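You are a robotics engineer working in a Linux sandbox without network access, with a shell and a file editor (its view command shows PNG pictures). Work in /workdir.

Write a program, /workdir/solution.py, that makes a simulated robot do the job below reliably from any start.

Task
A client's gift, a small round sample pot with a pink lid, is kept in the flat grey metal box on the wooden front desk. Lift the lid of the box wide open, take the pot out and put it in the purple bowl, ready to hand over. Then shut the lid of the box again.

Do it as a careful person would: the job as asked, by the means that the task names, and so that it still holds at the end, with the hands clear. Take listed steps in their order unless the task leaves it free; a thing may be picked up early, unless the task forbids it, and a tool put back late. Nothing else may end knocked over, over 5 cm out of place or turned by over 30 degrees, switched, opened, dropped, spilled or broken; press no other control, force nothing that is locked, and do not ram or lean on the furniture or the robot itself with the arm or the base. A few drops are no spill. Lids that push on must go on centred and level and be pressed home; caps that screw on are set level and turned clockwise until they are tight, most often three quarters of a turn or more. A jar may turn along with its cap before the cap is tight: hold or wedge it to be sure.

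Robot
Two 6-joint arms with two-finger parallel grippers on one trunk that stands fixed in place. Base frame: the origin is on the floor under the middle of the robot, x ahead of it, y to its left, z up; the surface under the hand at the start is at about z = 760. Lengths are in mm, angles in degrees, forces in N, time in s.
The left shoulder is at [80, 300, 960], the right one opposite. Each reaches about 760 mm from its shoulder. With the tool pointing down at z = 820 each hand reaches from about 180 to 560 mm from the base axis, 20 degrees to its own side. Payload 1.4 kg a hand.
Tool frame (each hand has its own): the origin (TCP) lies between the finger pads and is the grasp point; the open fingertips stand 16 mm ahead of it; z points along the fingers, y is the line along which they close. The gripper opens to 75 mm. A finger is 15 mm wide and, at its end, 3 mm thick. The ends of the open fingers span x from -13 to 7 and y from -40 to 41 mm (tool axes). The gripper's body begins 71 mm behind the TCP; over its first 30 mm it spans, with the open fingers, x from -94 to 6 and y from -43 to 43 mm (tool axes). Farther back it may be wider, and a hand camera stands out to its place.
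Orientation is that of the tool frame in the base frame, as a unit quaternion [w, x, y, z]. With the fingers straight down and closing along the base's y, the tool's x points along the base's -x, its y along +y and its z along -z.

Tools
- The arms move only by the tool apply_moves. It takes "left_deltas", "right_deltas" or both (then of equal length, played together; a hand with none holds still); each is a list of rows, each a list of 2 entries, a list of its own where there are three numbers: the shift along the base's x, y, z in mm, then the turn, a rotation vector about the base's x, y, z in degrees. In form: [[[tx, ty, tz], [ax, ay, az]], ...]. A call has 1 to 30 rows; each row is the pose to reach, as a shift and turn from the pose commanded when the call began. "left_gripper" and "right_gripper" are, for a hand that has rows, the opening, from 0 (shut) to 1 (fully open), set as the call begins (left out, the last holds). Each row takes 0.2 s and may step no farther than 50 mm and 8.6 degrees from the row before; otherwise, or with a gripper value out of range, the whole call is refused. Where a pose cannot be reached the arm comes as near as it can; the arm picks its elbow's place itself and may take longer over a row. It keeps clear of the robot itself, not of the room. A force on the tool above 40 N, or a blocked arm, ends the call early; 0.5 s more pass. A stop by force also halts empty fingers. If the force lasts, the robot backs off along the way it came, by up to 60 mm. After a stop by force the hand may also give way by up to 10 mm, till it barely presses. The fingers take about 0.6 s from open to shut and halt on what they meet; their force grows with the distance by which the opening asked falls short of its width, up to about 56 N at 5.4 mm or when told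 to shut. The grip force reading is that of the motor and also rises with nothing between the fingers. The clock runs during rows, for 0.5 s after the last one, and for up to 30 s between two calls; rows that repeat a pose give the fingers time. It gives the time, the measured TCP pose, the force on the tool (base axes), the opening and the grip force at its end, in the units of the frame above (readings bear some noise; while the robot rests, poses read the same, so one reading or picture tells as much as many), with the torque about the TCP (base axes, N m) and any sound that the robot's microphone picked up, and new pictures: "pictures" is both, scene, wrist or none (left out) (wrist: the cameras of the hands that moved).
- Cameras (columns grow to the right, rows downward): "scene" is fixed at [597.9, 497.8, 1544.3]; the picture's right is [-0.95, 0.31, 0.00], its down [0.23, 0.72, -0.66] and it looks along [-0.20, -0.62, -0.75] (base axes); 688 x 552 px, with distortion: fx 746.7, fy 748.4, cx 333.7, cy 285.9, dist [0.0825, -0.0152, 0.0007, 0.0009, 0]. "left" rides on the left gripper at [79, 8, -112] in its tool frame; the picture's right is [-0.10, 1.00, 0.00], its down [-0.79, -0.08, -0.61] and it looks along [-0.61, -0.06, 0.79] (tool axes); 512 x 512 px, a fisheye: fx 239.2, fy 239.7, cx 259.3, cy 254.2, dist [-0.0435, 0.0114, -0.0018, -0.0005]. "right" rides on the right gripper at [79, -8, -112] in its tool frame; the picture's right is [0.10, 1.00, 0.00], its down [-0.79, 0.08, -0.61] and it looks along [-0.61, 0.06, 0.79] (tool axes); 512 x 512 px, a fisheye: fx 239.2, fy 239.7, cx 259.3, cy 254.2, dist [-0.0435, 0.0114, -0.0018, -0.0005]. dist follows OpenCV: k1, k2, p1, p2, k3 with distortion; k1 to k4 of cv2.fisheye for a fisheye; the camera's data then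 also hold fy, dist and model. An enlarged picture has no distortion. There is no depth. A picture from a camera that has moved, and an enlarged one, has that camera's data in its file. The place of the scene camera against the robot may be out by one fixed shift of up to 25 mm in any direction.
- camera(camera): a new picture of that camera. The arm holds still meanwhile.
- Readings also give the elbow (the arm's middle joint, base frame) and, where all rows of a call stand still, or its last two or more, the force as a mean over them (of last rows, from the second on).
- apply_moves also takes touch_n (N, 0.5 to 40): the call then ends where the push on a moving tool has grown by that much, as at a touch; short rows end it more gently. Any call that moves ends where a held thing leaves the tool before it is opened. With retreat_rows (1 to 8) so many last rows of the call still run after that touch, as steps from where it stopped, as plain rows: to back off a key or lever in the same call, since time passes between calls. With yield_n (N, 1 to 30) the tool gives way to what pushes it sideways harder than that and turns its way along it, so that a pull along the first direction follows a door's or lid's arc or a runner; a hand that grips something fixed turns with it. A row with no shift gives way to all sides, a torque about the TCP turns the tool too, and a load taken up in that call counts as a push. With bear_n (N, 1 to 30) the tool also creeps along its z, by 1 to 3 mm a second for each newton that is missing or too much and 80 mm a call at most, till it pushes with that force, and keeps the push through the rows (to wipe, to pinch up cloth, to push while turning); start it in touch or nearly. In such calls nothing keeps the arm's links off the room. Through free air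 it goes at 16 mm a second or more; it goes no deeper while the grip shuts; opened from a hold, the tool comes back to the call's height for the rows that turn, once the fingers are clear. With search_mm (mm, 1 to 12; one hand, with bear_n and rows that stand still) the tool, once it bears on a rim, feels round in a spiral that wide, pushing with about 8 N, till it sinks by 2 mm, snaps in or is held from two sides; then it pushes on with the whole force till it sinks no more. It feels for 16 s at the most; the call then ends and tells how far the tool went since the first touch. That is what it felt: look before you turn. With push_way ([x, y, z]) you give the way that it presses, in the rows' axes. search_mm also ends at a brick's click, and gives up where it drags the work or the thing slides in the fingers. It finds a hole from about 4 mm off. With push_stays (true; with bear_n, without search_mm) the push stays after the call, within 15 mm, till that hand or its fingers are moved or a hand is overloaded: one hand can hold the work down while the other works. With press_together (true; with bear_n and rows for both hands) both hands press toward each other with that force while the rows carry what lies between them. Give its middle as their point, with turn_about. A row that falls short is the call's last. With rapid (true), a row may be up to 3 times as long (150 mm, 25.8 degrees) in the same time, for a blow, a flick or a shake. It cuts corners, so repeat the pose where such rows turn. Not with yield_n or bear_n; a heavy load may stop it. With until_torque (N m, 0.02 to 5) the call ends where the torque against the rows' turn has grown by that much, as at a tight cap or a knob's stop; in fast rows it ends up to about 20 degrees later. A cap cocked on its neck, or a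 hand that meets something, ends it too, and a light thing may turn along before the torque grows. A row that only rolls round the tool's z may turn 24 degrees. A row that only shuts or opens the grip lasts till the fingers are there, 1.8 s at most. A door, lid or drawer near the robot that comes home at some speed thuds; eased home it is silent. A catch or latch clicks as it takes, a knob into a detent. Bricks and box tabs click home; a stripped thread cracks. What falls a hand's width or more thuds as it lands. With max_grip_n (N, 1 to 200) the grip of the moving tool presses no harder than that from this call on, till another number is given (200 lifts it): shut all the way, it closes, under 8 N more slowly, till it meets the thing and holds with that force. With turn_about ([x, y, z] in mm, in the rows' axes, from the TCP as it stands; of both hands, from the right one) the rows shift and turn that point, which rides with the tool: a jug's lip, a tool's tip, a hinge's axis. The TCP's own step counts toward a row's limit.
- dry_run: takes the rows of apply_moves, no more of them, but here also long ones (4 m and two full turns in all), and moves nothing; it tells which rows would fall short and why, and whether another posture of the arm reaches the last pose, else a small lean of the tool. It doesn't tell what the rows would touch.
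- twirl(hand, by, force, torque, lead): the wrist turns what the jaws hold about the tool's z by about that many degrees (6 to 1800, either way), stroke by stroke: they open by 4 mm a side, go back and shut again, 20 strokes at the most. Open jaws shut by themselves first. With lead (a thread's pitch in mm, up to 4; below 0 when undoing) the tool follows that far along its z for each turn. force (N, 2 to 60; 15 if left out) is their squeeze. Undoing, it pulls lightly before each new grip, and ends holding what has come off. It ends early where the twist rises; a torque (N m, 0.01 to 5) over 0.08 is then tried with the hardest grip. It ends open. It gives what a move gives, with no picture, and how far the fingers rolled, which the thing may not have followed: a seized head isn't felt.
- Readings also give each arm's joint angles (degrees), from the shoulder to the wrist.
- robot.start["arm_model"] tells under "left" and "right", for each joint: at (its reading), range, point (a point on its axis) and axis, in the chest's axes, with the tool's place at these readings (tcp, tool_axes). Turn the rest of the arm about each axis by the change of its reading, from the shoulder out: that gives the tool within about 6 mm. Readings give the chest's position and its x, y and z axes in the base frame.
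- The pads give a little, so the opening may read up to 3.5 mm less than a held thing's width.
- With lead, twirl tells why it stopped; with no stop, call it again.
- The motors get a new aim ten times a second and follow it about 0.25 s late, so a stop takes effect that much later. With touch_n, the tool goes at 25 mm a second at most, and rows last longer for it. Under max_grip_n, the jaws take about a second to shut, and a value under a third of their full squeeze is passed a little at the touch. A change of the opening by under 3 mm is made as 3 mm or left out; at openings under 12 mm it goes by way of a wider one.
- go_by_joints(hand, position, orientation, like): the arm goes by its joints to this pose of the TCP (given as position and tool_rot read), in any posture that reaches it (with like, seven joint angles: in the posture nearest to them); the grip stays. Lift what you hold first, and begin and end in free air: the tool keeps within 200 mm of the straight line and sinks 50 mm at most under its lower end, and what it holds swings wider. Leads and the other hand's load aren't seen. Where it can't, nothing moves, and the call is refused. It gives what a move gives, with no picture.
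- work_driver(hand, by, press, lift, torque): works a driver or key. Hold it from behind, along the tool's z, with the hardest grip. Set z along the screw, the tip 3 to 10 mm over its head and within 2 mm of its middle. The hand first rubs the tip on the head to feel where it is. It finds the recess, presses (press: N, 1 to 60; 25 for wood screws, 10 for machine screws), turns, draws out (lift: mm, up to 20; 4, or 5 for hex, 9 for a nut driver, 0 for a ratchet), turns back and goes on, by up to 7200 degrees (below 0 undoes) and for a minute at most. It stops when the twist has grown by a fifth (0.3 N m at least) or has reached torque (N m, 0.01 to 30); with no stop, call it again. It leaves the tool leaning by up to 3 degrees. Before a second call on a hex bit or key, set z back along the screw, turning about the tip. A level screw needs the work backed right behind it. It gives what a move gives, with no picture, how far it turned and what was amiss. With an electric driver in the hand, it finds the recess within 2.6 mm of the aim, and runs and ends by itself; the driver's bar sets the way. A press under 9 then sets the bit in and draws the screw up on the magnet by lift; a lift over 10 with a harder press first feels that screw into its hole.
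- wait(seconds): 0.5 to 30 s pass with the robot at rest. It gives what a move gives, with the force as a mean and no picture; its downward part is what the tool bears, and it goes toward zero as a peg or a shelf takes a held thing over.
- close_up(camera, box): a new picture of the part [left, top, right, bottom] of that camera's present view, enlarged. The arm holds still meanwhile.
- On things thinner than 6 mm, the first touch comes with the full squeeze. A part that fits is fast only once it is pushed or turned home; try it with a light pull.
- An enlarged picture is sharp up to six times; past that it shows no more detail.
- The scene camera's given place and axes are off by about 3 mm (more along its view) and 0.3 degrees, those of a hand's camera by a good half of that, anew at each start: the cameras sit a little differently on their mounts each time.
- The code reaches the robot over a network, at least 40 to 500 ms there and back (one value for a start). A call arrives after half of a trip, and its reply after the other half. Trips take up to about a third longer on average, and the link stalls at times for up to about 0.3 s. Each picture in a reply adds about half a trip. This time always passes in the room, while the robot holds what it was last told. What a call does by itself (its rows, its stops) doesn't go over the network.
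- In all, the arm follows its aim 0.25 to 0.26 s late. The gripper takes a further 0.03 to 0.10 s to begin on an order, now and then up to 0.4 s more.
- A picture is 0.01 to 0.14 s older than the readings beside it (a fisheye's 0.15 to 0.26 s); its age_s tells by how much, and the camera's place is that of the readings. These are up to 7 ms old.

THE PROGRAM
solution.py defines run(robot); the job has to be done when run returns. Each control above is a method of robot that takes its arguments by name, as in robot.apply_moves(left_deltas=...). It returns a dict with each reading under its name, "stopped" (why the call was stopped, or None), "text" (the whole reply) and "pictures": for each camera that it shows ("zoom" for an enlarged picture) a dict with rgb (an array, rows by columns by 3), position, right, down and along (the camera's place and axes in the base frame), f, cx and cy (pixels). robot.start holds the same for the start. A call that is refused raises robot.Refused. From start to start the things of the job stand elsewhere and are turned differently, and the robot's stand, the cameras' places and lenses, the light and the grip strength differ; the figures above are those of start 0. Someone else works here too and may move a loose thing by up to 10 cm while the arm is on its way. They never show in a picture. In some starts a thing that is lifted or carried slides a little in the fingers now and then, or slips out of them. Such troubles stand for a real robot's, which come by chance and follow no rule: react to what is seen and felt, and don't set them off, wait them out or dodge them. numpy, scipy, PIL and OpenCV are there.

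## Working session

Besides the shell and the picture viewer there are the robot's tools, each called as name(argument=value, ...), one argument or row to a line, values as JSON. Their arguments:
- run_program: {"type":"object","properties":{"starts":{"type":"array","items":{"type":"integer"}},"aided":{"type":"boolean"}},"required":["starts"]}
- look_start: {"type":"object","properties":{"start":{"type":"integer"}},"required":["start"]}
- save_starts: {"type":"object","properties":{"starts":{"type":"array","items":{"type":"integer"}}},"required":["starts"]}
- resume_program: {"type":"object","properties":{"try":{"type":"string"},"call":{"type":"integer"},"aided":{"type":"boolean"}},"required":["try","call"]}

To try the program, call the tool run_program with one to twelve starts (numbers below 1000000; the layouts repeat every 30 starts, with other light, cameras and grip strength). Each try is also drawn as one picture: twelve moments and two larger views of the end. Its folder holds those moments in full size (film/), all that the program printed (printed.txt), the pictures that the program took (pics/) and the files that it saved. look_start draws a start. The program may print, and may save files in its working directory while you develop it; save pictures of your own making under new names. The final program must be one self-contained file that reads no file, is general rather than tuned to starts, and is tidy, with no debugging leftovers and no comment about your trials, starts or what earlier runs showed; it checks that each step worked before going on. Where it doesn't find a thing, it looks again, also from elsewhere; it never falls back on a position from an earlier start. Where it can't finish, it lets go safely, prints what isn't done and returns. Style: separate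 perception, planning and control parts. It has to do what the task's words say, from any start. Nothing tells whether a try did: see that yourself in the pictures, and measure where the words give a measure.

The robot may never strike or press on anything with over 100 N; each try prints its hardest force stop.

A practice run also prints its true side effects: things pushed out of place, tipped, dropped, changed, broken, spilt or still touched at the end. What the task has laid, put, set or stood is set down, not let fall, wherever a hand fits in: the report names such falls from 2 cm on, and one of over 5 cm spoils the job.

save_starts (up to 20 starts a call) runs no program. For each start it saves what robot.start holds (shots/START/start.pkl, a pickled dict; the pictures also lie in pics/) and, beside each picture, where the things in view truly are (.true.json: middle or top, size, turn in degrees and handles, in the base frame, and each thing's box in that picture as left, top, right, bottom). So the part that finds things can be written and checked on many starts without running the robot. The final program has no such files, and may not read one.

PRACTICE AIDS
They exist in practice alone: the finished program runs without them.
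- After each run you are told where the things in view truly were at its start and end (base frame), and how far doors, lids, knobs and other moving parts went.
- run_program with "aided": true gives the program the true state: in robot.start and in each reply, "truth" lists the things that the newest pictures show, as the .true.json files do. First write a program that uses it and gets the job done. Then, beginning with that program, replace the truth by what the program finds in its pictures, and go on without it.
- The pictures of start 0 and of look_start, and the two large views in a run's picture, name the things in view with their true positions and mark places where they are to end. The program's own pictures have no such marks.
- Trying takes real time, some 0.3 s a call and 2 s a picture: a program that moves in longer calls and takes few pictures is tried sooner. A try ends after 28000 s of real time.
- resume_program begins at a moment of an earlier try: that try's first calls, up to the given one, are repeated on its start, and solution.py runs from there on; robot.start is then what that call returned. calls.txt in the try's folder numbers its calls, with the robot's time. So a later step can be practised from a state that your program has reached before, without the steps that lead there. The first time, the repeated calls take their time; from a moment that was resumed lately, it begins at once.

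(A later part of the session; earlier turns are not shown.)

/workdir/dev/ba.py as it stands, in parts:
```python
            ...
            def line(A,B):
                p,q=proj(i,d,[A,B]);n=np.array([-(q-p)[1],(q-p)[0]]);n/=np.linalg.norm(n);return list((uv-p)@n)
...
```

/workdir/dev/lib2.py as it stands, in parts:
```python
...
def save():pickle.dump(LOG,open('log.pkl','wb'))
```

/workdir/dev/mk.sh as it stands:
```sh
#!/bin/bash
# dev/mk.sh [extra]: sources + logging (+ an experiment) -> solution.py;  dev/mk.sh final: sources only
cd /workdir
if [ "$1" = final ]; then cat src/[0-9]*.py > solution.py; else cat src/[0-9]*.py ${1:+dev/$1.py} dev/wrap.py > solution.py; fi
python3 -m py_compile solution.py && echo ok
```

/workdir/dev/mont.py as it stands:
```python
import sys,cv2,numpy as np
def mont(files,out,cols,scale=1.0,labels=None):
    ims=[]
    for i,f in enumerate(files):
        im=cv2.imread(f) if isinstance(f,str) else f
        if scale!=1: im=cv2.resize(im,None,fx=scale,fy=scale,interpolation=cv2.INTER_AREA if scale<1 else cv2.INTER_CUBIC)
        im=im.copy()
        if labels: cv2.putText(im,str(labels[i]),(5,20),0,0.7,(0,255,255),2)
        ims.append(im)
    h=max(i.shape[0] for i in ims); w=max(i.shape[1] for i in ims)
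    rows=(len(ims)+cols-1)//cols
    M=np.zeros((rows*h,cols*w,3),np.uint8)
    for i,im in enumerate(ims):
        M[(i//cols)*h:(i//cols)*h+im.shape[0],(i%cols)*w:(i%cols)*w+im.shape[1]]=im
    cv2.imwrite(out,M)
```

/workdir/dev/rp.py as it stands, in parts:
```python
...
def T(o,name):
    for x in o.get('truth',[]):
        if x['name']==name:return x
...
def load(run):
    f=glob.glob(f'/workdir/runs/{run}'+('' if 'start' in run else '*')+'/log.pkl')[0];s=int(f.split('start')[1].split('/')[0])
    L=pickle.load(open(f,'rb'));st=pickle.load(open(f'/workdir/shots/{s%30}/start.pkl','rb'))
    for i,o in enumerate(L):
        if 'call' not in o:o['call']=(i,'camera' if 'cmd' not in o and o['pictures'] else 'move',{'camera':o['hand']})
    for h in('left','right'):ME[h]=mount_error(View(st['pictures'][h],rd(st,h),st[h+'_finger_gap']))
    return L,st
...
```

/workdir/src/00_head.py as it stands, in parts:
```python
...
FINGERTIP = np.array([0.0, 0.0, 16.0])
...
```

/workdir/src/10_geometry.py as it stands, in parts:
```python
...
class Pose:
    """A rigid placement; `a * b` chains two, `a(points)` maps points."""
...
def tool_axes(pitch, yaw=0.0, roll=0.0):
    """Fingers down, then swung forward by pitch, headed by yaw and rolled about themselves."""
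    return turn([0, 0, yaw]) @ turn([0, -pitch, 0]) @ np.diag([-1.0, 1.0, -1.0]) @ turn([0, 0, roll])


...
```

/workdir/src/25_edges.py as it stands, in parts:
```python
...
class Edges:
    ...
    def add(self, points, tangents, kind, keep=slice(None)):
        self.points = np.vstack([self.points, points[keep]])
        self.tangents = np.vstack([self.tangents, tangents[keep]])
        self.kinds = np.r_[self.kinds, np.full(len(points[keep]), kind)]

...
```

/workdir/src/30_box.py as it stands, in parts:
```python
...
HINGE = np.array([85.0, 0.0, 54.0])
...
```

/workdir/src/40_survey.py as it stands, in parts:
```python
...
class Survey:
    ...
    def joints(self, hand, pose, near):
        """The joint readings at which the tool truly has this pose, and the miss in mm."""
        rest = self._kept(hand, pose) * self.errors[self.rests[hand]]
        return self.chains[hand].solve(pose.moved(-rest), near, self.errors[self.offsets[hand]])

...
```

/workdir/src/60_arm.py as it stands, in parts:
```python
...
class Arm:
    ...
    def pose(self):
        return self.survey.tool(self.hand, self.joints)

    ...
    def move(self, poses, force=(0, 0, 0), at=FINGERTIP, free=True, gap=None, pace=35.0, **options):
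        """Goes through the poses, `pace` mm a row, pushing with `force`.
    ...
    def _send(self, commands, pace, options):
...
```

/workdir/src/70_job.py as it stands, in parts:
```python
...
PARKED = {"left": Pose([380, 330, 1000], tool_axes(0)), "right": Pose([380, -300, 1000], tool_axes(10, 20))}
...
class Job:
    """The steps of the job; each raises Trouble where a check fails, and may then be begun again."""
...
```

```bash
cd /workdir/dev && cat show.py env.py; for s in 4 5 8 9 3 6; do echo == $s; python3 - <<EOF
from rp import *
L,st=load('025_start$s')
for i,o in enumerate(L):
    if o['tag']!='pick' or o['call'][1] in('wait','camera','close_up'):continue
    e=L[i+1]['est'];P=Pose(*e['right']);B=Pose(*e['box']);t=T(o,'sample pot of cream');l=T(o,'cash box lid')
    off=B(HINGE)-l['pivot']
    if P.p[2]<850:print(o['call'][0],'tip-pot',np.round(P(FINGERTIP)-off-t['centre'],1),'gap',o['right_finger_gap'],'F',o['right_wrist_force'],t['centre'],o.get('heard',''),'z',np.round(P.R[:,2],2),'y',np.round(P.R[:,1],2))
EOF
done
```

```text
import sys,glob,os
sys.path.insert(0,'/workdir/dev')
from mont import *
run=sorted(glob.glob('/workdir/runs/%03d_*'%int(sys.argv[1])))[0]
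pat=sys.argv[2].split(',');cols=int(sys.argv[3]);sc=float(sys.argv[4])
f=sorted(set(x for p in pat for x in glob.glob(run+'/pics/'+p+'.png')))
if len(sys.argv)>5: f=f[int(sys.argv[5]):]
if len(sys.argv)>6: f=f[:int(sys.argv[6])]
mont(f,'/workdir/dev/m1.png',cols,sc,[os.path.basename(x)[:-4] for x in f]);print(len(f))
import sys,glob,pickle,time,json;sys.path.insert(0,'/workdir/dev')
exec(''.join(open(f).read() for f in sorted(glob.glob('/workdir/src/[0-9]*.py'))))
np.set_printoptions(precision=1,suppress=True,linewidth=200)
from mont import mont
def rd(o,h='left'):
    q=o[h+'_tool_rot'];return Pose(o[h+'_position'],Rotation.from_quat([*q[1:],q[0]]).as_matrix())
def boxpts(x,y,z):return np.array([[a,b,c] for a in x for b in y for c in z],float)
def cyl(c0,c1,r,n=12):
    d=unit(np.subtract(c1,c0));u=unit(np.cross(d,[.3,.5,.8]));v=np.cross(d,u)
    return np.vstack([circle(c0,u,v,r,n),circle(c1,u,v,r,n)])
def hand_parts(gap,side=1):
    P=[]
    for s in(-1,1):
        for part in FINGER_PARTS:P.append((part+[0,gap/2,0])*[1,s,1])
    P.append(boxpts((-94,8),(-46,46),(-66,-92)))
    P.append(cyl([-44.5,0,-85],[-44.5,0,-165],31))
    P.append(cyl([-15,0,-135],[70,8*side,-120],6))
    P.append(boxpts((70,102),(8*side-13,8*side+13),(-104,-134)))
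    P.append(cyl([-44.5,0,-165],[-44.5,0,-215],38))
    return P
== 4
108 tip-pot [ 2.5 11.6 33.2] gap 52.2 F [-8.9, -7.7, -0.7] [512.0, 146.0, 804.0]  z [ 0.6  0.3 -0.8] y [-0.7  0.7 -0.2]
109 tip-pot [ 1.7 12.1 30.6] gap 52.2 F [-3.1, -3.1, 0.3] [512.0, 146.0, 804.0]  z [ 0.6  0.3 -0.8] y [-0.7  0.7 -0.2]
110 tip-pot [ 0.1  9.7 26.1] gap 52.2 F [-9.4, -9.2, -1.1] [512.0, 146.0, 804.0]  z [ 0.6  0.3 -0.8] y [-0.7  0.7 -0.2]
114 tip-pot [4.1 7.1 6.7] gap 52.2 F [6.6, 8.8, 0.2] [512.0, 146.0, 804.0]  z [ 0.6  0.3 -0.8] y [-0.7  0.7 -0.2]
115 tip-pot [3.4 7.9 3.9] gap 52.2 F [-3.1, -2.0, -1.0] [512.0, 146.0, 804.0]  z [ 0.6  0.3 -0.8] y [-0.7  0.7 -0.2]
116 tip-pot [ 5.7  9.9 15.4] gap 52.2 F [6.6, 7.6, -1.2] [512.0, 146.0, 804.0]  z [ 0.6  0.3 -0.8] y [-0.7  0.7 -0.2]
117 tip-pot [ 5.9  6.9 -2.8] gap 52.2 F [4.7, 6.3, 1.6] [512.0, 146.0, 803.0] click z [ 0.6  0.3 -0.8] y [-0.7  0.7 -0.2]
118 tip-pot [ 7.   6.8 -3.3] gap 29.7 F [6.8, 8.6, -0.6] [512.0, 145.0, 804.0] click z [ 0.6  0.3 -0.8] y [-0.7  0.7 -0.2]
119 tip-pot [ 5.2  8.5 -3.2] gap 29.7 F [-3.8, -5.8, -1.7] [510.0, 144.0, 823.0]  z [ 0.6  0.3 -0.8] y [-0.7  0.7 -0.2]
== 5
111 tip-pot [-3.5 10.1 25.6] gap 51.8 F [-0.7, -0.4, 0.9] [508.0, 96.0, 803.0]  z [ 0.3  0.3 -0.9] y [-0.9  0.4 -0.2]
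115 tip-pot [ 5.6 13.2 14.9] gap 51.8 F [-0.1, -0.2, 1.6] [508.0, 96.0, 803.0]  z [ 0.4  0.3 -0.9] y [-0.9  0.4 -0.2]
116 tip-pot [ 5.9 13.7 20.5] gap 51.8 F [-2.6, -2.3, 1.1] [508.0, 96.0, 803.0]  z [ 0.4  0.3 -0.9] y [-0.9  0.4 -0.2]
117 tip-pot [0.9 9.  7.6] gap 51.8 F [-2.2, -1.6, 0.8] [508.0, 96.0, 803.0]  z [ 0.3  0.3 -0.9] y [-0.9  0.4 -0.2]
118 tip-pot [ 3.3  7.9 -3.6] gap 51.8 F [-2.6, -1.9, 3.4] [508.0, 96.0, 803.0] click z [ 0.3  0.3 -0.9] y [-0.9  0.4 -0.2]
119 tip-pot [ 5.1  9.9 -3.8] gap 51.8 F [2.0, 3.4, 2.3] [508.0, 96.0, 803.0]  z [ 0.3  0.3 -0.9] y [-0.9  0.4 -0.2]
120 tip-pot [ 4.9 10.1 -3.3] gap 51.8 F [1.2, 1.5, 0.8] [508.0, 96.0, 802.0]  z [ 0.3  0.3 -0.9] y [-0.9  0.4 -0.2]
121 tip-pot [ 7.7 10.3 -6.1] gap 29.8 F [2.6, 2.9, 0.0] [507.0, 96.0, 802.0] click z [ 0.3  0.3 -0.9] y [-0.9  0.4 -0.2]
122 tip-pot [ 6.  12.6 -6.6] gap 29.8 F [-2.7, -4.1, -0.6] [501.0, 91.0, 818.0]  z [ 0.3  0.3 -0.9] y [-0.9  0.4 -0.2]
== 8
105 tip-pot [-0.5  7.1 10.8] gap 51.8 F [-1.4, -2.0, -1.8] [459.0, 197.0, 804.0]  z [ 0.5  0.4 -0.8] y [-0.7  0.7 -0.1]
106 tip-pot [ 2.5  9.2 17.2] gap 51.8 F [1.9, 3.3, -1.8] [459.0, 197.0, 804.0]  z [ 0.5  0.4 -0.8] y [-0.7  0.7 -0.1]
107 tip-pot [ 2.9 10.8 25.7] gap 51.8 F [8.9, 12.7, -1.3] [459.0, 197.0, 804.0]  z [ 0.5  0.4 -0.8] y [-0.7  0.7 -0.1]
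111 tip-pot [3.4 7.7 8.3] gap 51.8 F [6.5, 10.2, -0.5] [459.0, 197.0, 804.0]  z [ 0.5  0.4 -0.8] y [-0.7  0.7 -0.1]
112 tip-pot [ 7.4 11.4 21.4] gap 51.8 F [-6.7, -10.5, 0.5] [459.0, 197.0, 804.0]  z [ 0.5  0.4 -0.8] y [-0.7  0.7 -0.1]
113 tip-pot [ 4.8  9.3 11.4] gap 51.8 F [6.6, 10.3, 0.3] [459.0, 197.0, 804.0]  z [ 0.5  0.4 -0.8] y [-0.7  0.7 -0.1]
114 tip-pot [ 7.5  8.4 -0.7] gap 51.8 F [0.0, 1.0, 1.5] [459.0, 197.0, 804.0]  z [ 0.5  0.4 -0.8] y [-0.7  0.7 -0.1]
115 tip-pot [ 7.   8.1 -0.7] gap 51.8 F [-9.2, -12.7, 0.0] [459.0, 197.0, 804.0]  z [ 0.5  0.4 -0.8] y [-0.7  0.7 -0.1]
116 tip-pot [7.  8.5 0.7] gap 51.8 F [1.9, 2.7, 0.3] [459.0, 197.0, 803.0]  z [ 0.5  0.4 -0.8] y [-0.7  0.7 -0.1]
117 tip-pot [ 6.6  9.6 -1.7] gap 29.8 F [-1.7, -1.9, 0.5] [461.0, 196.0, 804.0] click z [ 0.5  0.4 -0.8] y [-0.7  0.7 -0.1]
118 tip-pot [ 5.3 11.7 -0.4] gap 29.8 F [-1.6, -3.0, -1.8] [456.0, 192.0, 815.0]  z [ 0.5  0.4 -0.8] y [-0.7  0.7 -0.1]
== 9
111 tip-pot [ 0.4 10.6 27. ] gap 52.0 F [0.2, 0.4, 0.3] [458.0, 148.0, 803.0]  z [ 0.5  0.3 -0.8] y [-0.8  0.6 -0.2]
115 tip-pot [ 5.8 11.2 17.1] gap 52.0 F [2.9, 5.6, 0.2] [458.0, 148.0, 803.0]  z [ 0.5  0.3 -0.8] y [-0.8  0.6 -0.2]
116 tip-pot [ 6.1 11.2  9.1] gap 52.0 F [3.9, 5.0, -0.5] [458.0, 148.0, 803.0]  z [ 0.5  0.3 -0.8] y [-0.8  0.6 -0.2]
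117 tip-pot [0.8 6.4 1.5] gap 52.0 F [-5.9, -8.4, -1.9] [458.0, 148.0, 803.0]  z [ 0.4  0.3 -0.8] y [-0.8  0.6 -0.2]
118 tip-pot [ 8.3  7.2 -2.5] gap 52.0 F [-3.2, -3.5, 0.2] [458.0, 148.0, 803.0]  z [ 0.5  0.3 -0.8] y [-0.8  0.6 -0.2]
119 tip-pot [ 8.   7.8 -4.8] gap 52.0 F [-2.0, -1.7, 0.4] [458.0, 148.0, 803.0] click z [ 0.5  0.3 -0.8] y [-0.8  0.6 -0.2]
120 tip-pot [ 6.8  6.2 -2.8] gap 52.0 F [-6.6, -9.1, -0.4] [458.0, 148.0, 803.0]  z [ 0.5  0.3 -0.8] y [-0.8  0.6 -0.2]
121 tip-pot [ 8.2  7.6 -3.7] gap 30.0 F [5.5, 5.8, 1.7] [457.0, 148.0, 803.0] click z [ 0.5  0.3 -0.8] y [-0.8  0.6 -0.2]
122 tip-pot [ 5.3  9.6 -3.3] gap 30.0 F [1.1, 0.1, -0.3] [454.0, 144.0, 815.0]  z [ 0.4  0.3 -0.9] y [-0.8  0.6 -0.2]
== 3
114 tip-pot [ 9.1  4.3 32.6] gap 51.8 F [-5.8, -8.4, -0.3] [512.0, 146.0, 804.0]  z [ 0.7  0.2 -0.7] y [-0.3  0.9 -0.1]
118 tip-pot [11.6  8.5 25.7] gap 51.8 F [-0.3, -0.7, 1.3] [512.0, 146.0, 804.0]  z [ 0.7  0.2 -0.7] y [-0.3  0.9 -0.1]
119 tip-pot [6.4 1.1 8.4] gap 51.8 F [-5.4, -8.5, 0.1] [512.0, 146.0, 804.0]  z [ 0.7  0.2 -0.7] y [-0.3  0.9 -0.1]
120 tip-pot [6.7 1.6 7.7] gap 51.8 F [-4.3, -5.9, -2.0] [512.0, 146.0, 804.0]  z [ 0.7  0.2 -0.7] y [-0.3  0.9 -0.1]
121 tip-pot [9.4 3.5 4.7] gap 51.8 F [2.5, 2.8, 0.8] [512.0, 146.0, 804.0]  z [ 0.7  0.2 -0.7] y [-0.3  0.9 -0.1]
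122 tip-pot [ 8.5  3.4 -0.9] gap 51.8 F [2.9, 4.8, 1.6] [512.0, 146.0, 804.0]  z [ 0.7  0.2 -0.7] y [-0.3  0.9 -0.1]
123 tip-pot [ 7.8  2.3 -1.6] gap 51.8 F [-9.2, -13.2, 0.3] [512.0, 146.0, 804.0]  z [ 0.7  0.2 -0.7] y [-0.3  0.9 -0.1]
124 tip-pot [ 8.2  1.  -1.1] gap 30.9 F [4.7, 6.6, 0.5] [512.0, 146.0, 804.0]  z [ 0.7  0.2 -0.7] y [-0.3  0.9 -0.1]
125 tip-pot [ 6.5  2.1 -0.9] gap 30.9 F [-0.9, -3.8, -2.6] [511.0, 144.0, 818.0]  z [ 0.7  0.2 -0.7] y [-0.3  0.9 -0.1]
== 6
107 tip-pot [ 8.2  7.5 32.2] gap 52.2 F [7.8, 10.6, -0.9] [510.0, 147.0, 803.0]  z [ 0.7  0.2 -0.7] y [-0.3  0.9 -0.1]
111 tip-pot [ 6.   4.5 11.5] gap 52.2 F [8.5, 10.8, -0.5] [510.0, 147.0, 803.0]  z [ 0.7  0.2 -0.7] y [-0.3  0.9 -0.1]
112 tip-pot [ 7.5  4.8 12.5] gap 52.2 F [9.6, 13.8, -0.5] [510.0, 147.0, 803.0]  z [ 0.7  0.2 -0.7] y [-0.3  0.9 -0.1]
113 tip-pot [8.5 2.9 0. ] gap 52.2 F [8.0, 9.4, -0.8] [510.0, 147.0, 803.0]  z [ 0.7  0.2 -0.7] y [-0.3  0.9 -0.1]
114 tip-pot [8. 4. 5.] gap 52.2 F [1.3, 1.5, -0.3] [510.0, 147.0, 803.0]  z [ 0.7  0.2 -0.7] y [-0.3  0.9 -0.1]
115 tip-pot [9.1 4.  3.6] gap 52.2 F [-1.5, -1.1, 1.0] [510.0, 147.0, 803.0]  z [ 0.7  0.2 -0.7] y [-0.3  0.9 -0.1]
116 tip-pot [ 7.9  4.1 -3.3] gap 30.7 F [-3.4, -3.7, 0.3] [510.0, 146.0, 803.0]  z [ 0.7  0.2 -0.7] y [-0.3  0.9 -0.1]
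117 tip-pot [ 7.1  5.4 -3.4] gap 30.6 F [1.9, 1.7, 0.0] [512.0, 148.0, 833.0]  z [ 0.7  0.2 -0.7] y [-0.3  0.9 -0.1]
```

```bash
cd /workdir/dev && python3 - <<EOF
from rp import *
import json
L,st=load('025_start5')
seen=set()
for o in L:
    for x in o.get('truth',[]):
        if 'card reader' in x['name'] or 'pot' in x['name']:
            if x['name'] not in seen:
                seen.add(x['name']);print(o['call'][0],{k:v for k,v in x.items() if k not in('box','boxes')})
EOF
ls /workdir/runs/025_start5/pics | tr '\n' ' '
```

```text
1 {'name': 'card reader', 'centre': [534.0, 38.0, 804.0], 'size': [80.0, 170.0, 53.0], 'yaw': 180.0, 'tilt': 2, 'foot_top_z': [775.0, 834.0]}
70 {'name': 'sample pot of cream', 'centre': [508.0, 94.0, 804.0], 'size': [31.0, 31.0, 19.0], 'yaw': -174.0, 'tilt': 14, 'foot_top_z': [790.0, 819.0]}
70 {'name': 'card reader five key', 'centre': [534.0, 81.0, 803.0], 'handles': [[534.0, 81.0, 805.0]], 'moves': 'slides', 'axis': [0.12, -0.22, -0.97], 'now': -0.0, 'shut_open': [0.0, 2.0]}
70 {'name': 'card reader enter key', 'centre': [519.0, 113.0, 794.0], 'handles': [[519.0, 113.0, 796.0]], 'moves': 'slides', 'axis': [0.12, -0.22, -0.97], 'now': -0.0, 'shut_open': [0.0, 2.0]}
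70 {'name': 'card reader cancel key', 'centre': [552.0, 113.0, 798.0], 'handles': [[552.0, 113.0, 800.0]], 'moves': 'slides', 'axis': [0.12, -0.22, -0.97], 'now': -0.0, 'shut_open': [0.0, 2.0]}
000_left.json 000_left.png 000_right.json 000_right.png 000_scene.json 000_scene.png 004_left.json 004_left.png 009_left.json 009_left.png 012_left.json 012_left.png 018_right.json 018_right.png 023_right.json 023_right.png 029_right.json 029_right.png 043_left.json 043_left.png 048_left.json 048_left.png 084_left.json 084_left.png 112_left.json 112_left.png 116_left.json 116_left.png 117_zoom.json 117_zoom.png 122_right.json 122_right.png 129_right.json 129_right.png 130_zoom.json 130_zoom.png 136_right.json 136_right.png 137_zoom.json 137_zoom.png 151_right.json 151_right.png 155_right.json 155_right.png 164_right.json 164_right.png 165_zoom.json 165_zoom.png 168_right.json 168_right.png 169_zoom.json 169_zoom.png 174_left.json 174_left.png 181_left.json 181_left.png 214_left.json 214_left.png 228_left.json 228_left.png 
```

```bash
cd /workdir/runs/025_start8; ls; sed -n 100,120p calls.txt | cut -c1-260; cat /workdir/dev/stiff.py | head -40; python3 - <<EOF
import pickle
L=pickle.load(open('log.pkl','rb'));o=L[110];print(o.keys());print(o['text'][:1200])
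EOF
```

```text
calls.txt
dev.txt
film
film.png
log.pkl
pics
printed.txt
solution.py
100 137.6 s apply_moves
101 138.5 s apply_moves
102 139.6 s wait
103 139.8 s camera
104 140.9 s close_up
105 142.1 s apply_moves
106 143.0 s apply_moves
107 144.0 s apply_moves
108 145.2 s wait
109 145.3 s camera
110 146.5 s close_up
111 147.9 s apply_moves
112 148.8 s apply_moves
113 149.8 s apply_moves
114 151.0 s apply_moves
115 151.9 s apply_moves
116 153.0 s apply_moves
117 155.1 s apply_moves
118 156.6 s apply_moves
119 157.8 s apply_moves
120 161.3 s apply_moves
import sys;sys.path.insert(0,'dev')
from kin import *
import re
np.set_printoptions(precision=2,suppress=True,linewidth=200)
L=pickle.load(open(sys.argv[1]+'/log.pkl','rb'))
lines=[l for l in open(sys.argv[1]+'/printed.txt') if re.match(r'(left|right) t ',l)]
idx=[0,1,3,4,5,6]
def jac(q):
    p,R=fk('left',q);J=np.zeros((6,6))
    for k,i in enumerate(idx):
        q2=np.array(q,float);q2[i]+=0.01;p2,R2=fk('left',q2)
        J[:3,k]=(p2-p)/np.radians(.01)/1000;J[3:,k]=Rot.from_matrix(R2@R.T).as_rotvec()/np.radians(.01)
    return J
for o,l in zip(L,lines):
    if not l.startswith('left'):continue
    a=[np.array(x.split(),float) for x in re.findall(r'\[([^\]]*)\]',l)[:3]]
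    q=o['left_joint angles'];J=jac(q)
    dq=np.degrees(np.linalg.solve(J,np.r_[a[1]/1000,np.radians(a[2])]))
    tau=J.T@np.r_[o['left_wrist_force'],o['left_wrist_torque']]
    print(o['clock'],'dq',dq,'tau',tau,o['left_wrist_force'],o['left_wrist_torque'])
dict_keys(['stopped', 'text', 'clock', 'left_position', 'left_tool_rot', 'left_wrist_force', 'left_wrist_torque', 'left_finger_gap', 'left_gripper_force', 'left_joint angles', 'left_elbow', 'right_position', 'right_tool_rot', 'right_wrist_force', 'right_wrist_torque', 'right_finger_gap', 'right_gripper_force', 'right_joint angles', 'right_elbow', 'chest position', 'chest axes', 'truth', 'pictures', 'arm_model', "left joints allow a turn about the tool's z of", 'call', 'tag', 'est', 'left_mean force', 'right_mean force', 'taken', "right joints allow a turn about the tool's z of", '3.52 times; it has an f, cx and cy of its own', '3.03 times; it has an f, cx and cy of its own', '3.14 times; it has an f, cx and cy of its own'])
clock: 147.9
left_position: [385.2, 329.7, 999.2]
left_tool_rot: [0.007, -0.021, 1.0, -0.006]
left_wrist_force: [-2.2, -0.6, -0.4]
left_wrist_torque: [-0.04, -0.03, 0.02]
left_finger_gap: 74.6
left_gripper_force: 0.0
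left_joint angles: [-5.2, 21.6, 0.0, 74.2, 83.4, 89.3, -2.8]
left_elbow: [176.8, 311.0, 1205.2]
right_position: [449.4, 205.4, 839.2]
right_tool_rot: [0.352, -0.358, 0.861, 0.081]
right_wrist_force: [6.5, 10.2, -0.5]
right_wrist_torque: [-0.09, 0.06, -0.05]
right_finger_gap: 51.8
right_gripper_force: 0.1
right_joint angles: [55.5, 67.8, 0.0, 38.7, 32.9, 103.4, 5.4]
right_elbow: [209.9, -82.0, 1059.8]
right joints allow a turn about the tool's z of: [110.0, -120.0]
chest position: [-0.1, 0.1, 959.8]
chest axes: [[1.0, 0.0, 0.0], [0.0, 1.0, 0.0], [0.0, 0.0, 1.0]]
```

```bash
cd /workdir/dev && python3 - <<EOF
from mont import *
f=['/workdir/runs/025_start5/pics/%s.png'%n for n in('117_zoom','130_zoom','137_zoom','136_right')]
import cv2,numpy as np
ims=[cv2.resize(cv2.imread(x),(640,640)) for x in f]
cv2.imwrite('m1.png',np.vstack([np.hstack(ims[:2]),np.hstack(ims[2:])]))
EOF
```

```text
(no output)
```

View /workdir/dev/m1.png

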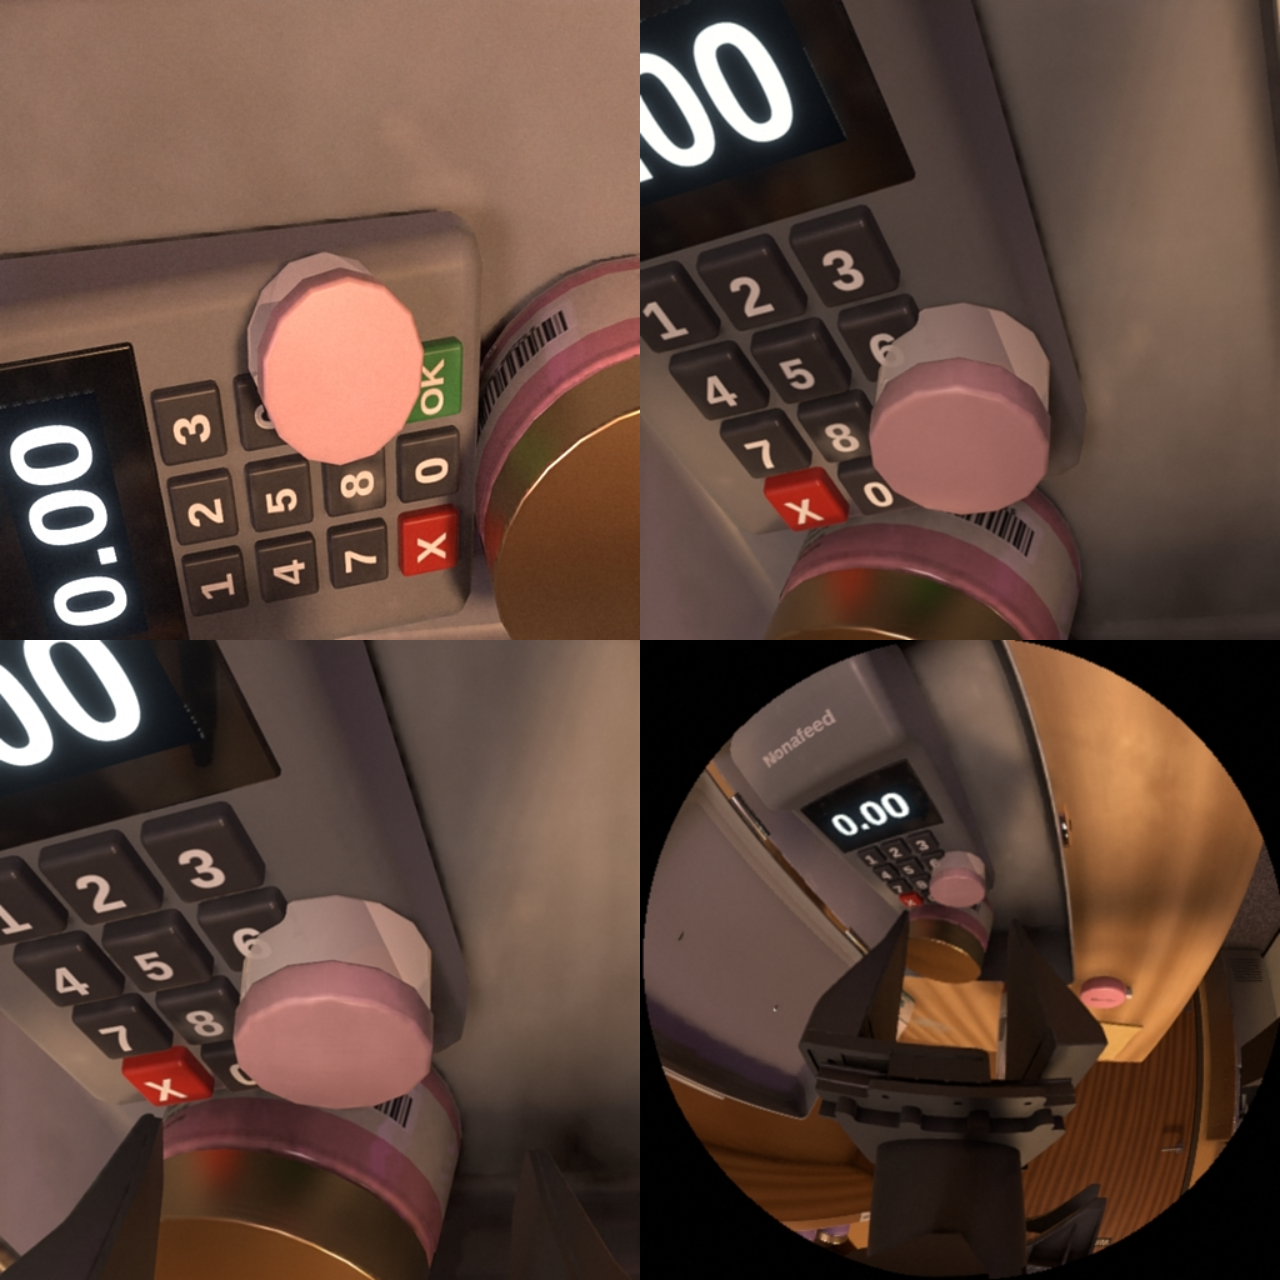

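```bash
cd /workdir && cat > dev/e17.py <<'EOF'

def run(robot):
    job=Job(robot);G['job']=job;data=[]
    rng=np.random.default_rng(1)
    for arm,base in ((job.right,Pose([500,140,930],tool_axes(36,38))),(job.left,Pose([420,110,930],tool_axes(67,0,90)))):
        if arm is job.left: job.right.move([PARKED['right']])
        else: job.left.move([PARKED['left']]);arm.move([PARKED['right']])
        arm.move([base],free=False);q0=arm.aim.copy()
        def go(q,pace,rep=1):
            b=arm.joints.copy();arm._send([arm.chain.pose(q)]*rep,pace,{});data.append((arm.hand,pace,rep,q.copy(),b,arm.joints.copy(),arm.reply[arm.hand+'_wrist_force'],arm.reply[arm.hand+'_wrist_torque']))
        q=q0.copy()
        for way in (1,-1,1):
            for i in range(7):q=q+way*0.25;go(q,35)
        for i in range(22):
            q=q0+rng.uniform(-1.5,1.5,6);go(q,(35,35,4)[i%3])
            if i%4==0:go(q,35,3)
    pickle.dump(data,open('fr.pkl','wb'))
EOF
dev/mk.sh e17
```

```text
ok
```

run_program(
  starts=[8,4,5],
)

```text
start 8: the program ran to its end; ended at 117 s after 103 calls; force stops 0; side effects: none; picture: runs/026_start8/film.png
truly, at the start (base frame, mm): cash box lid middle [478.0, 171.0, 836.0], turned to -0.0 degrees (shut 0.0, open 105.0); mask bowl middle [380.0, -139.0, 788.0], turned -57.0 degrees; gift card middle [370.0, -260.0, 760.0], turned -100.0 degrees; tube of hand cream middle [470.0, 400.0, 825.0], turned -100.0 degrees; body tape measure middle [366.0, 400.0, 768.0], turned -180.0 degrees; cash box middle [480.0, 171.0, 786.0], turned -90.0 degrees; receipt printer feed button middle [599.0, -275.0, 891.0], slid to -0.0 (shut 0.0, open 2.0); card reader middle [484.0, 138.0, 804.0], turned 180.0 degrees; aroma diffuser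 power switch middle [575.0, -496.0, 786.0], turned to -7.0 degrees (shut -7.0, open 7.0); front desk right top drawer middle [440.0, -400.0, 621.0], slid to 0.0 (shut 0.0, open 343.0); receipt printer middle [670.0, -230.0, 824.0], turned -90.0 degrees; receipt printer paper lid middle [695.0, -230.0, 879.0], turned to -0.0 degrees (shut 0.0, open 95.0); aroma diffuser lid middle [653.0, -470.0, 879.0], turned to -0.0 degrees (shut 0.0, open 100.0); aroma diffuser middle [646.0, -470.0, 815.0], turned -90.0 degrees; dust cloth middle [412.0, 598.0, 763.0], its own corners [[322.0, 710.0, 763.0], [299.0, 514.0, 764.0], [496.0, 490.0, 764.0], [519.0, 686.0, 764.0]], 100% lying open; tissue box middle [720.0, 370.0, 796.0], turned -88.0 degrees
truly, at the end (base frame, mm): cash box lid middle [478.0, 171.0, 836.0], turned to -0.0 degrees (shut 0.0, open 105.0); mask bowl middle [380.0, -139.0, 788.0], turned -57.0 degrees; cash box middle [480.0, 171.0, 786.0], turned -90.0 degrees; gift card middle [370.0, -260.0, 760.0], turned -100.0 degrees; receipt printer feed button middle [599.0, -275.0, 891.0], slid to -0.0 (shut 0.0, open 2.0); tube of hand cream middle [470.0, 400.0, 825.0], turned -100.0 degrees; body tape measure middle [366.0, 400.0, 768.0], turned -180.0 degrees; aroma diffuser lid middle [653.0, -470.0, 879.0], turned to -0.0 degrees (shut 0.0, open 100.0); receipt printer paper lid middle [695.0, -230.0, 879.0], turned to -0.0 degrees (shut 0.0, open 95.0); aroma diffuser power switch middle [575.0, -496.0, 786.0], turned to -7.0 degrees (shut -7.0, open 7.0); receipt printer middle [670.0, -230.0, 824.0], turned -90.0 degrees; tube of foot balm middle [683.0, -289.0, 1225.0], turned -85.0 degrees; aroma diffuser middle [646.0, -470.0, 815.0], turned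 -90.0 degrees; jar of clay mask middle [697.0, 147.0, 1185.0], turned -103.0 degrees; tube of foot balm middle [682.0, -357.0, 1225.0], turned -94.0 degrees; front desk right top drawer middle [440.0, -400.0, 621.0], slid to 0.0 (shut 0.0, open 343.0)
truly, parts that move: cash box lid turns from 0 (shut) to 105 (open) degrees: -0 at the start, -0 to -0 on the way, -0 at the end; receipt printer feed button slides from 0 (shut) to 2 (open) mm: -0 at the start, -0 to -0 on the way, -0 at the end; aroma diffuser power switch turns from -7 (shut) to 7 (open) degrees: -7 at the start, -7 to -7 on the way, -7 at the end; front desk right top drawer slides from 0 (shut) to 343 (open) mm: 0 at the start, 0 to 0 on the way, 0 at the end; receipt printer paper lid turns from 0 (shut) to 95 (open) degrees: -0 at the start, -0 to -0 on the way, -0 at the end; aroma diffuser lid turns from 0 (shut) to 100 (open) degrees: -0 at the start, -0 to -0 on the way, -0 at the end

start 4: the program ran to its end; ended at 130 s after 103 calls; force stops 0; side effects: none; picture: runs/026_start4/film.png
truly, at the start (base frame, mm): cash box lid middle [528.0, 121.0, 836.0], turned to -0.0 degrees (shut 0.0, open 105.0); mask bowl middle [467.0, -97.0, 788.0], turned 163.0 degrees; gift card middle [420.0, -310.0, 760.0], turned -100.0 degrees; body tape measure middle [416.0, 350.0, 768.0], turned -180.0 degrees; tube of hand cream middle [520.0, 350.0, 825.0], turned -100.0 degrees; cash box middle [530.0, 121.0, 786.0], turned -90.0 degrees; receipt printer feed button middle [649.0, -325.0, 891.0], slid to -0.0 (shut 0.0, open 2.0); card reader middle [534.0, 88.0, 804.0], turned 180.0 degrees; dust cloth middle [462.0, 548.0, 763.0], its own corners [[372.0, 660.0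, 763.0], [349.0, 464.0, 764.0], [546.0, 440.0, 764.0], [569.0, 636.0, 764.0]], 100% lying open; front desk right top drawer middle [490.0, -450.0, 621.0], slid to 0.0 (shut 0.0, open 343.0); receipt printer middle [720.0, -280.0, 824.0], turned -90.0 degrees; receipt printer paper lid middle [745.0, -280.0, 879.0], turned to -0.0 degrees (shut 0.0, open 95.0); aroma diffuser power switch middle [625.0, -546.0, 786.0], turned to -7.0 degrees (shut -7.0, open 7.0); aroma diffuser lid middle [703.0, -520.0, 879.0], turned to -0.0 degrees (shut 0.0, open 100.0); aroma diffuser middle [696.0, -520.0, 815.0], turned -90.0 degrees; tissue box middle [770.0, 320.0, 796.0], turned -88.0 degrees
truly, at the end (base frame, mm): cash box lid middle [528.0, 121.0, 836.0], turned to -0.0 degrees (shut 0.0, open 105.0); mask bowl middle [467.0, -97.0, 788.0], turned 163.0 degrees; cash box middle [530.0, 121.0, 786.0], turned -90.0 degrees; gift card middle [420.0, -310.0, 760.0], turned -100.0 degrees; tube of hand cream middle [520.0, 350.0, 825.0], turned -100.0 degrees; body tape measure middle [416.0, 350.0, 768.0], turned -180.0 degrees; receipt printer feed button middle [649.0, -325.0, 891.0], slid to -0.0 (shut 0.0, open 2.0); receipt printer paper lid middle [745.0, -280.0, 879.0], turned to -0.0 degrees (shut 0.0, open 95.0); receipt printer middle [720.0, -280.0, 824.0], turned -90.0 degrees; tissue box middle [770.0, 320.0, 796.0], turned -88.0 degrees; aroma diffuser power switch middle [625.0, -546.0, 786.0], turned to -7.0 degrees (shut -7.0, open 7.0); aroma diffuser lid middle [703.0, -520.0, 879.0], turned to -0.0 degrees (shut 0.0, open 100.0); jar of clay mask middle [747.0, 97.0, 1185.0], turned -103.0 degrees; tube of foot balm middle [733.0, -339.0, 1225.0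], turned -85.0 degrees; jar of sugar scrub middle [747.0, 186.0, 1185.0], turned -78.0 degrees; front desk right top drawer middle [490.0, -450.0, 621.0], slid to 0.0 (shut 0.0, open 343.0)
truly, parts that move: cash box lid turns from 0 (shut) to 105 (open) degrees: -0 at the start, -0 to -0 on the way, -0 at the end; receipt printer feed button slides from 0 (shut) to 2 (open) mm: -0 at the start, -0 to -0 on the way, -0 at the end; front desk right top drawer slides from 0 (shut) to 343 (open) mm: 0 at the start, 0 to 0 on the way, 0 at the end; receipt printer paper lid turns from 0 (shut) to 95 (open) degrees: -0 at the start, -0 to -0 on the way, -0 at the end; aroma diffuser power switch turns from -7 (shut) to 7 (open) degrees: -7 at the start, -7 to -7 on the way, -7 at the end; aroma diffuser lid turns from 0 (shut) to 100 (open) degrees: -0 at the start, -0 to -0 on the way, -0 at the end

start 5: the program ran to its end; ended at 118 s after 103 calls; force stops 0; side effects: none; picture: runs/026_start5/film.png
truly, at the start (base frame, mm): cash box lid middle [528.0, 71.0, 836.0], turned to -0.0 degrees (shut 0.0, open 105.0); mask bowl middle [422.0, -177.0, 788.0], turned -180.0 degrees; body tape measure middle [416.0, 300.0, 768.0], turned -180.0 degrees; gift card middle [420.0, -360.0, 760.0], turned -100.0 degrees; tube of hand cream middle [520.0, 300.0, 825.0], turned -100.0 degrees; dust cloth middle [462.0, 498.0, 763.0], its own corners [[372.0, 610.0, 763.0], [349.0, 414.0, 764.0], [546.0, 390.0, 764.0], [569.0, 586.0, 764.0]], 100% lying open; receipt printer feed button middle [649.0, -375.0, 891.0], slid to -0.0 (shut 0.0, open 2.0); cash box middle [530.0, 71.0, 786.0], turned -90.0 degrees; card reader middle [534.0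, 38.0, 804.0], turned 180.0 degrees; receipt printer middle [720.0, -330.0, 824.0], turned -90.0 degrees; front desk right top drawer middle [490.0, -500.0, 621.0], slid to 0.0 (shut 0.0, open 343.0); receipt printer paper lid middle [745.0, -330.0, 879.0], turned to -0.0 degrees (shut 0.0, open 95.0); aroma diffuser power switch middle [625.0, -596.0, 786.0], turned to -7.0 degrees (shut -7.0, open 7.0); tissue box middle [770.0, 270.0, 796.0], turned -88.0 degrees; aroma diffuser lid middle [703.0, -570.0, 879.0], turned to -0.0 degrees (shut 0.0, open 100.0); aroma diffuser middle [696.0, -570.0, 815.0], turned -90.0 degrees
truly, at the end (base frame, mm): cash box lid middle [528.0, 71.0, 836.0], turned to -0.0 degrees (shut 0.0, open 105.0); mask bowl middle [422.0, -177.0, 788.0], turned -180.0 degrees; cash box middle [530.0, 71.0, 786.0], turned -90.0 degrees; tube of hand cream middle [520.0, 300.0, 825.0], turned -100.0 degrees; body tape measure middle [416.0, 300.0, 768.0], turned -180.0 degrees; gift card middle [420.0, -360.0, 760.0], turned -100.0 degrees; receipt printer feed button middle [649.0, -375.0, 891.0], slid to -0.0 (shut 0.0, open 2.0); receipt printer paper lid middle [745.0, -330.0, 879.0], turned to -0.0 degrees (shut 0.0, open 95.0); receipt printer middle [720.0, -330.0, 824.0], turned -90.0 degrees; tissue box middle [770.0, 270.0, 796.0], turned -88.0 degrees; dust cloth middle [462.0, 498.0, 763.0], its own corners [[372.0, 610.0, 763.0], [349.0, 414.0, 764.0], [546.0, 390.0, 764.0], [569.0, 586.0, 764.0]], 100% lying open; tube of sun cream middle [732.0, -256.0, 1225.0], turned -92.0 degrees; jar of sugar scrub middle [747.0, 136.0, 1185.0], turned -78.0 degrees; jar of clay mask middle [747.0, 47.0, 1185.0], turned -103.0 degrees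; tube of foot balm middle [733.0, -389.0, 1225.0], turned -85.0 degrees; jar of sugar scrub middle [748.0, 217.0, 1185.0], turned -74.0 degrees
truly, parts that move: cash box lid turns from 0 (shut) to 105 (open) degrees: -0 at the start, -0 to -0 on the way, -0 at the end; receipt printer feed button slides from 0 (shut) to 2 (open) mm: -0 at the start, -0 to -0 on the way, -0 at the end; front desk right top drawer slides from 0 (shut) to 343 (open) mm: 0 at the start, 0 to 0 on the way, 0 at the end; receipt printer paper lid turns from 0 (shut) to 95 (open) degrees: -0 at the start, -0 to -0 on the way, -0 at the end; aroma diffuser power switch turns from -7 (shut) to 7 (open) degrees: -7 at the start, -7 to -7 on the way, -7 at the end; aroma diffuser lid turns from 0 (shut) to 100 (open) degrees: -0 at the start, -0 to -0 on the way, -0 at the end
```

```bash
cd /workdir && cat > dev/fr.py <<'EOF'
import pickle,numpy as np
from PIL import Image,ImageDraw
np.set_printoptions(precision=2,suppress=True,linewidth=200)
W=260;im=Image.new('RGB',(6*W,6*170),'white');d=ImageDraw.Draw(im);r=0
for s in (8,4,5):
    D=pickle.load(open(f'/workdir/runs/026_start{s}/fr.pkl','rb'))
    for h in('right','left'):
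        X=[x for x in D if x[0]==h]
        for j in range(6):
            ox,oy=j*W+W//2,r*170+85
            d.line([ox-120,oy,ox+120,oy],fill='grey');d.line([ox,oy-80,ox,oy+80],fill='grey');d.text((ox-120,oy-80),f'{s} {h} j{j}',fill='black')
            for y in(-.5,.5):d.line([ox-120,oy+y*70,ox+120,oy+y*70],fill=(220,220,220))
            for i,(_,pace,rep,q,b,a,F,M) in enumerate(X):
                c='green' if i<21 else 'red' if pace==4 else 'black' if rep==3 else 'blue'
                x,y=ox+(q-b)[j]*40,oy-(q-a)[j]*70
                d.ellipse([x-2,y-2,x+2,y+2],fill=c)
        r+=1
im.save('/workdir/dev/m1.png')
EOF
python3 dev/fr.py
```

```text
(no output)
```

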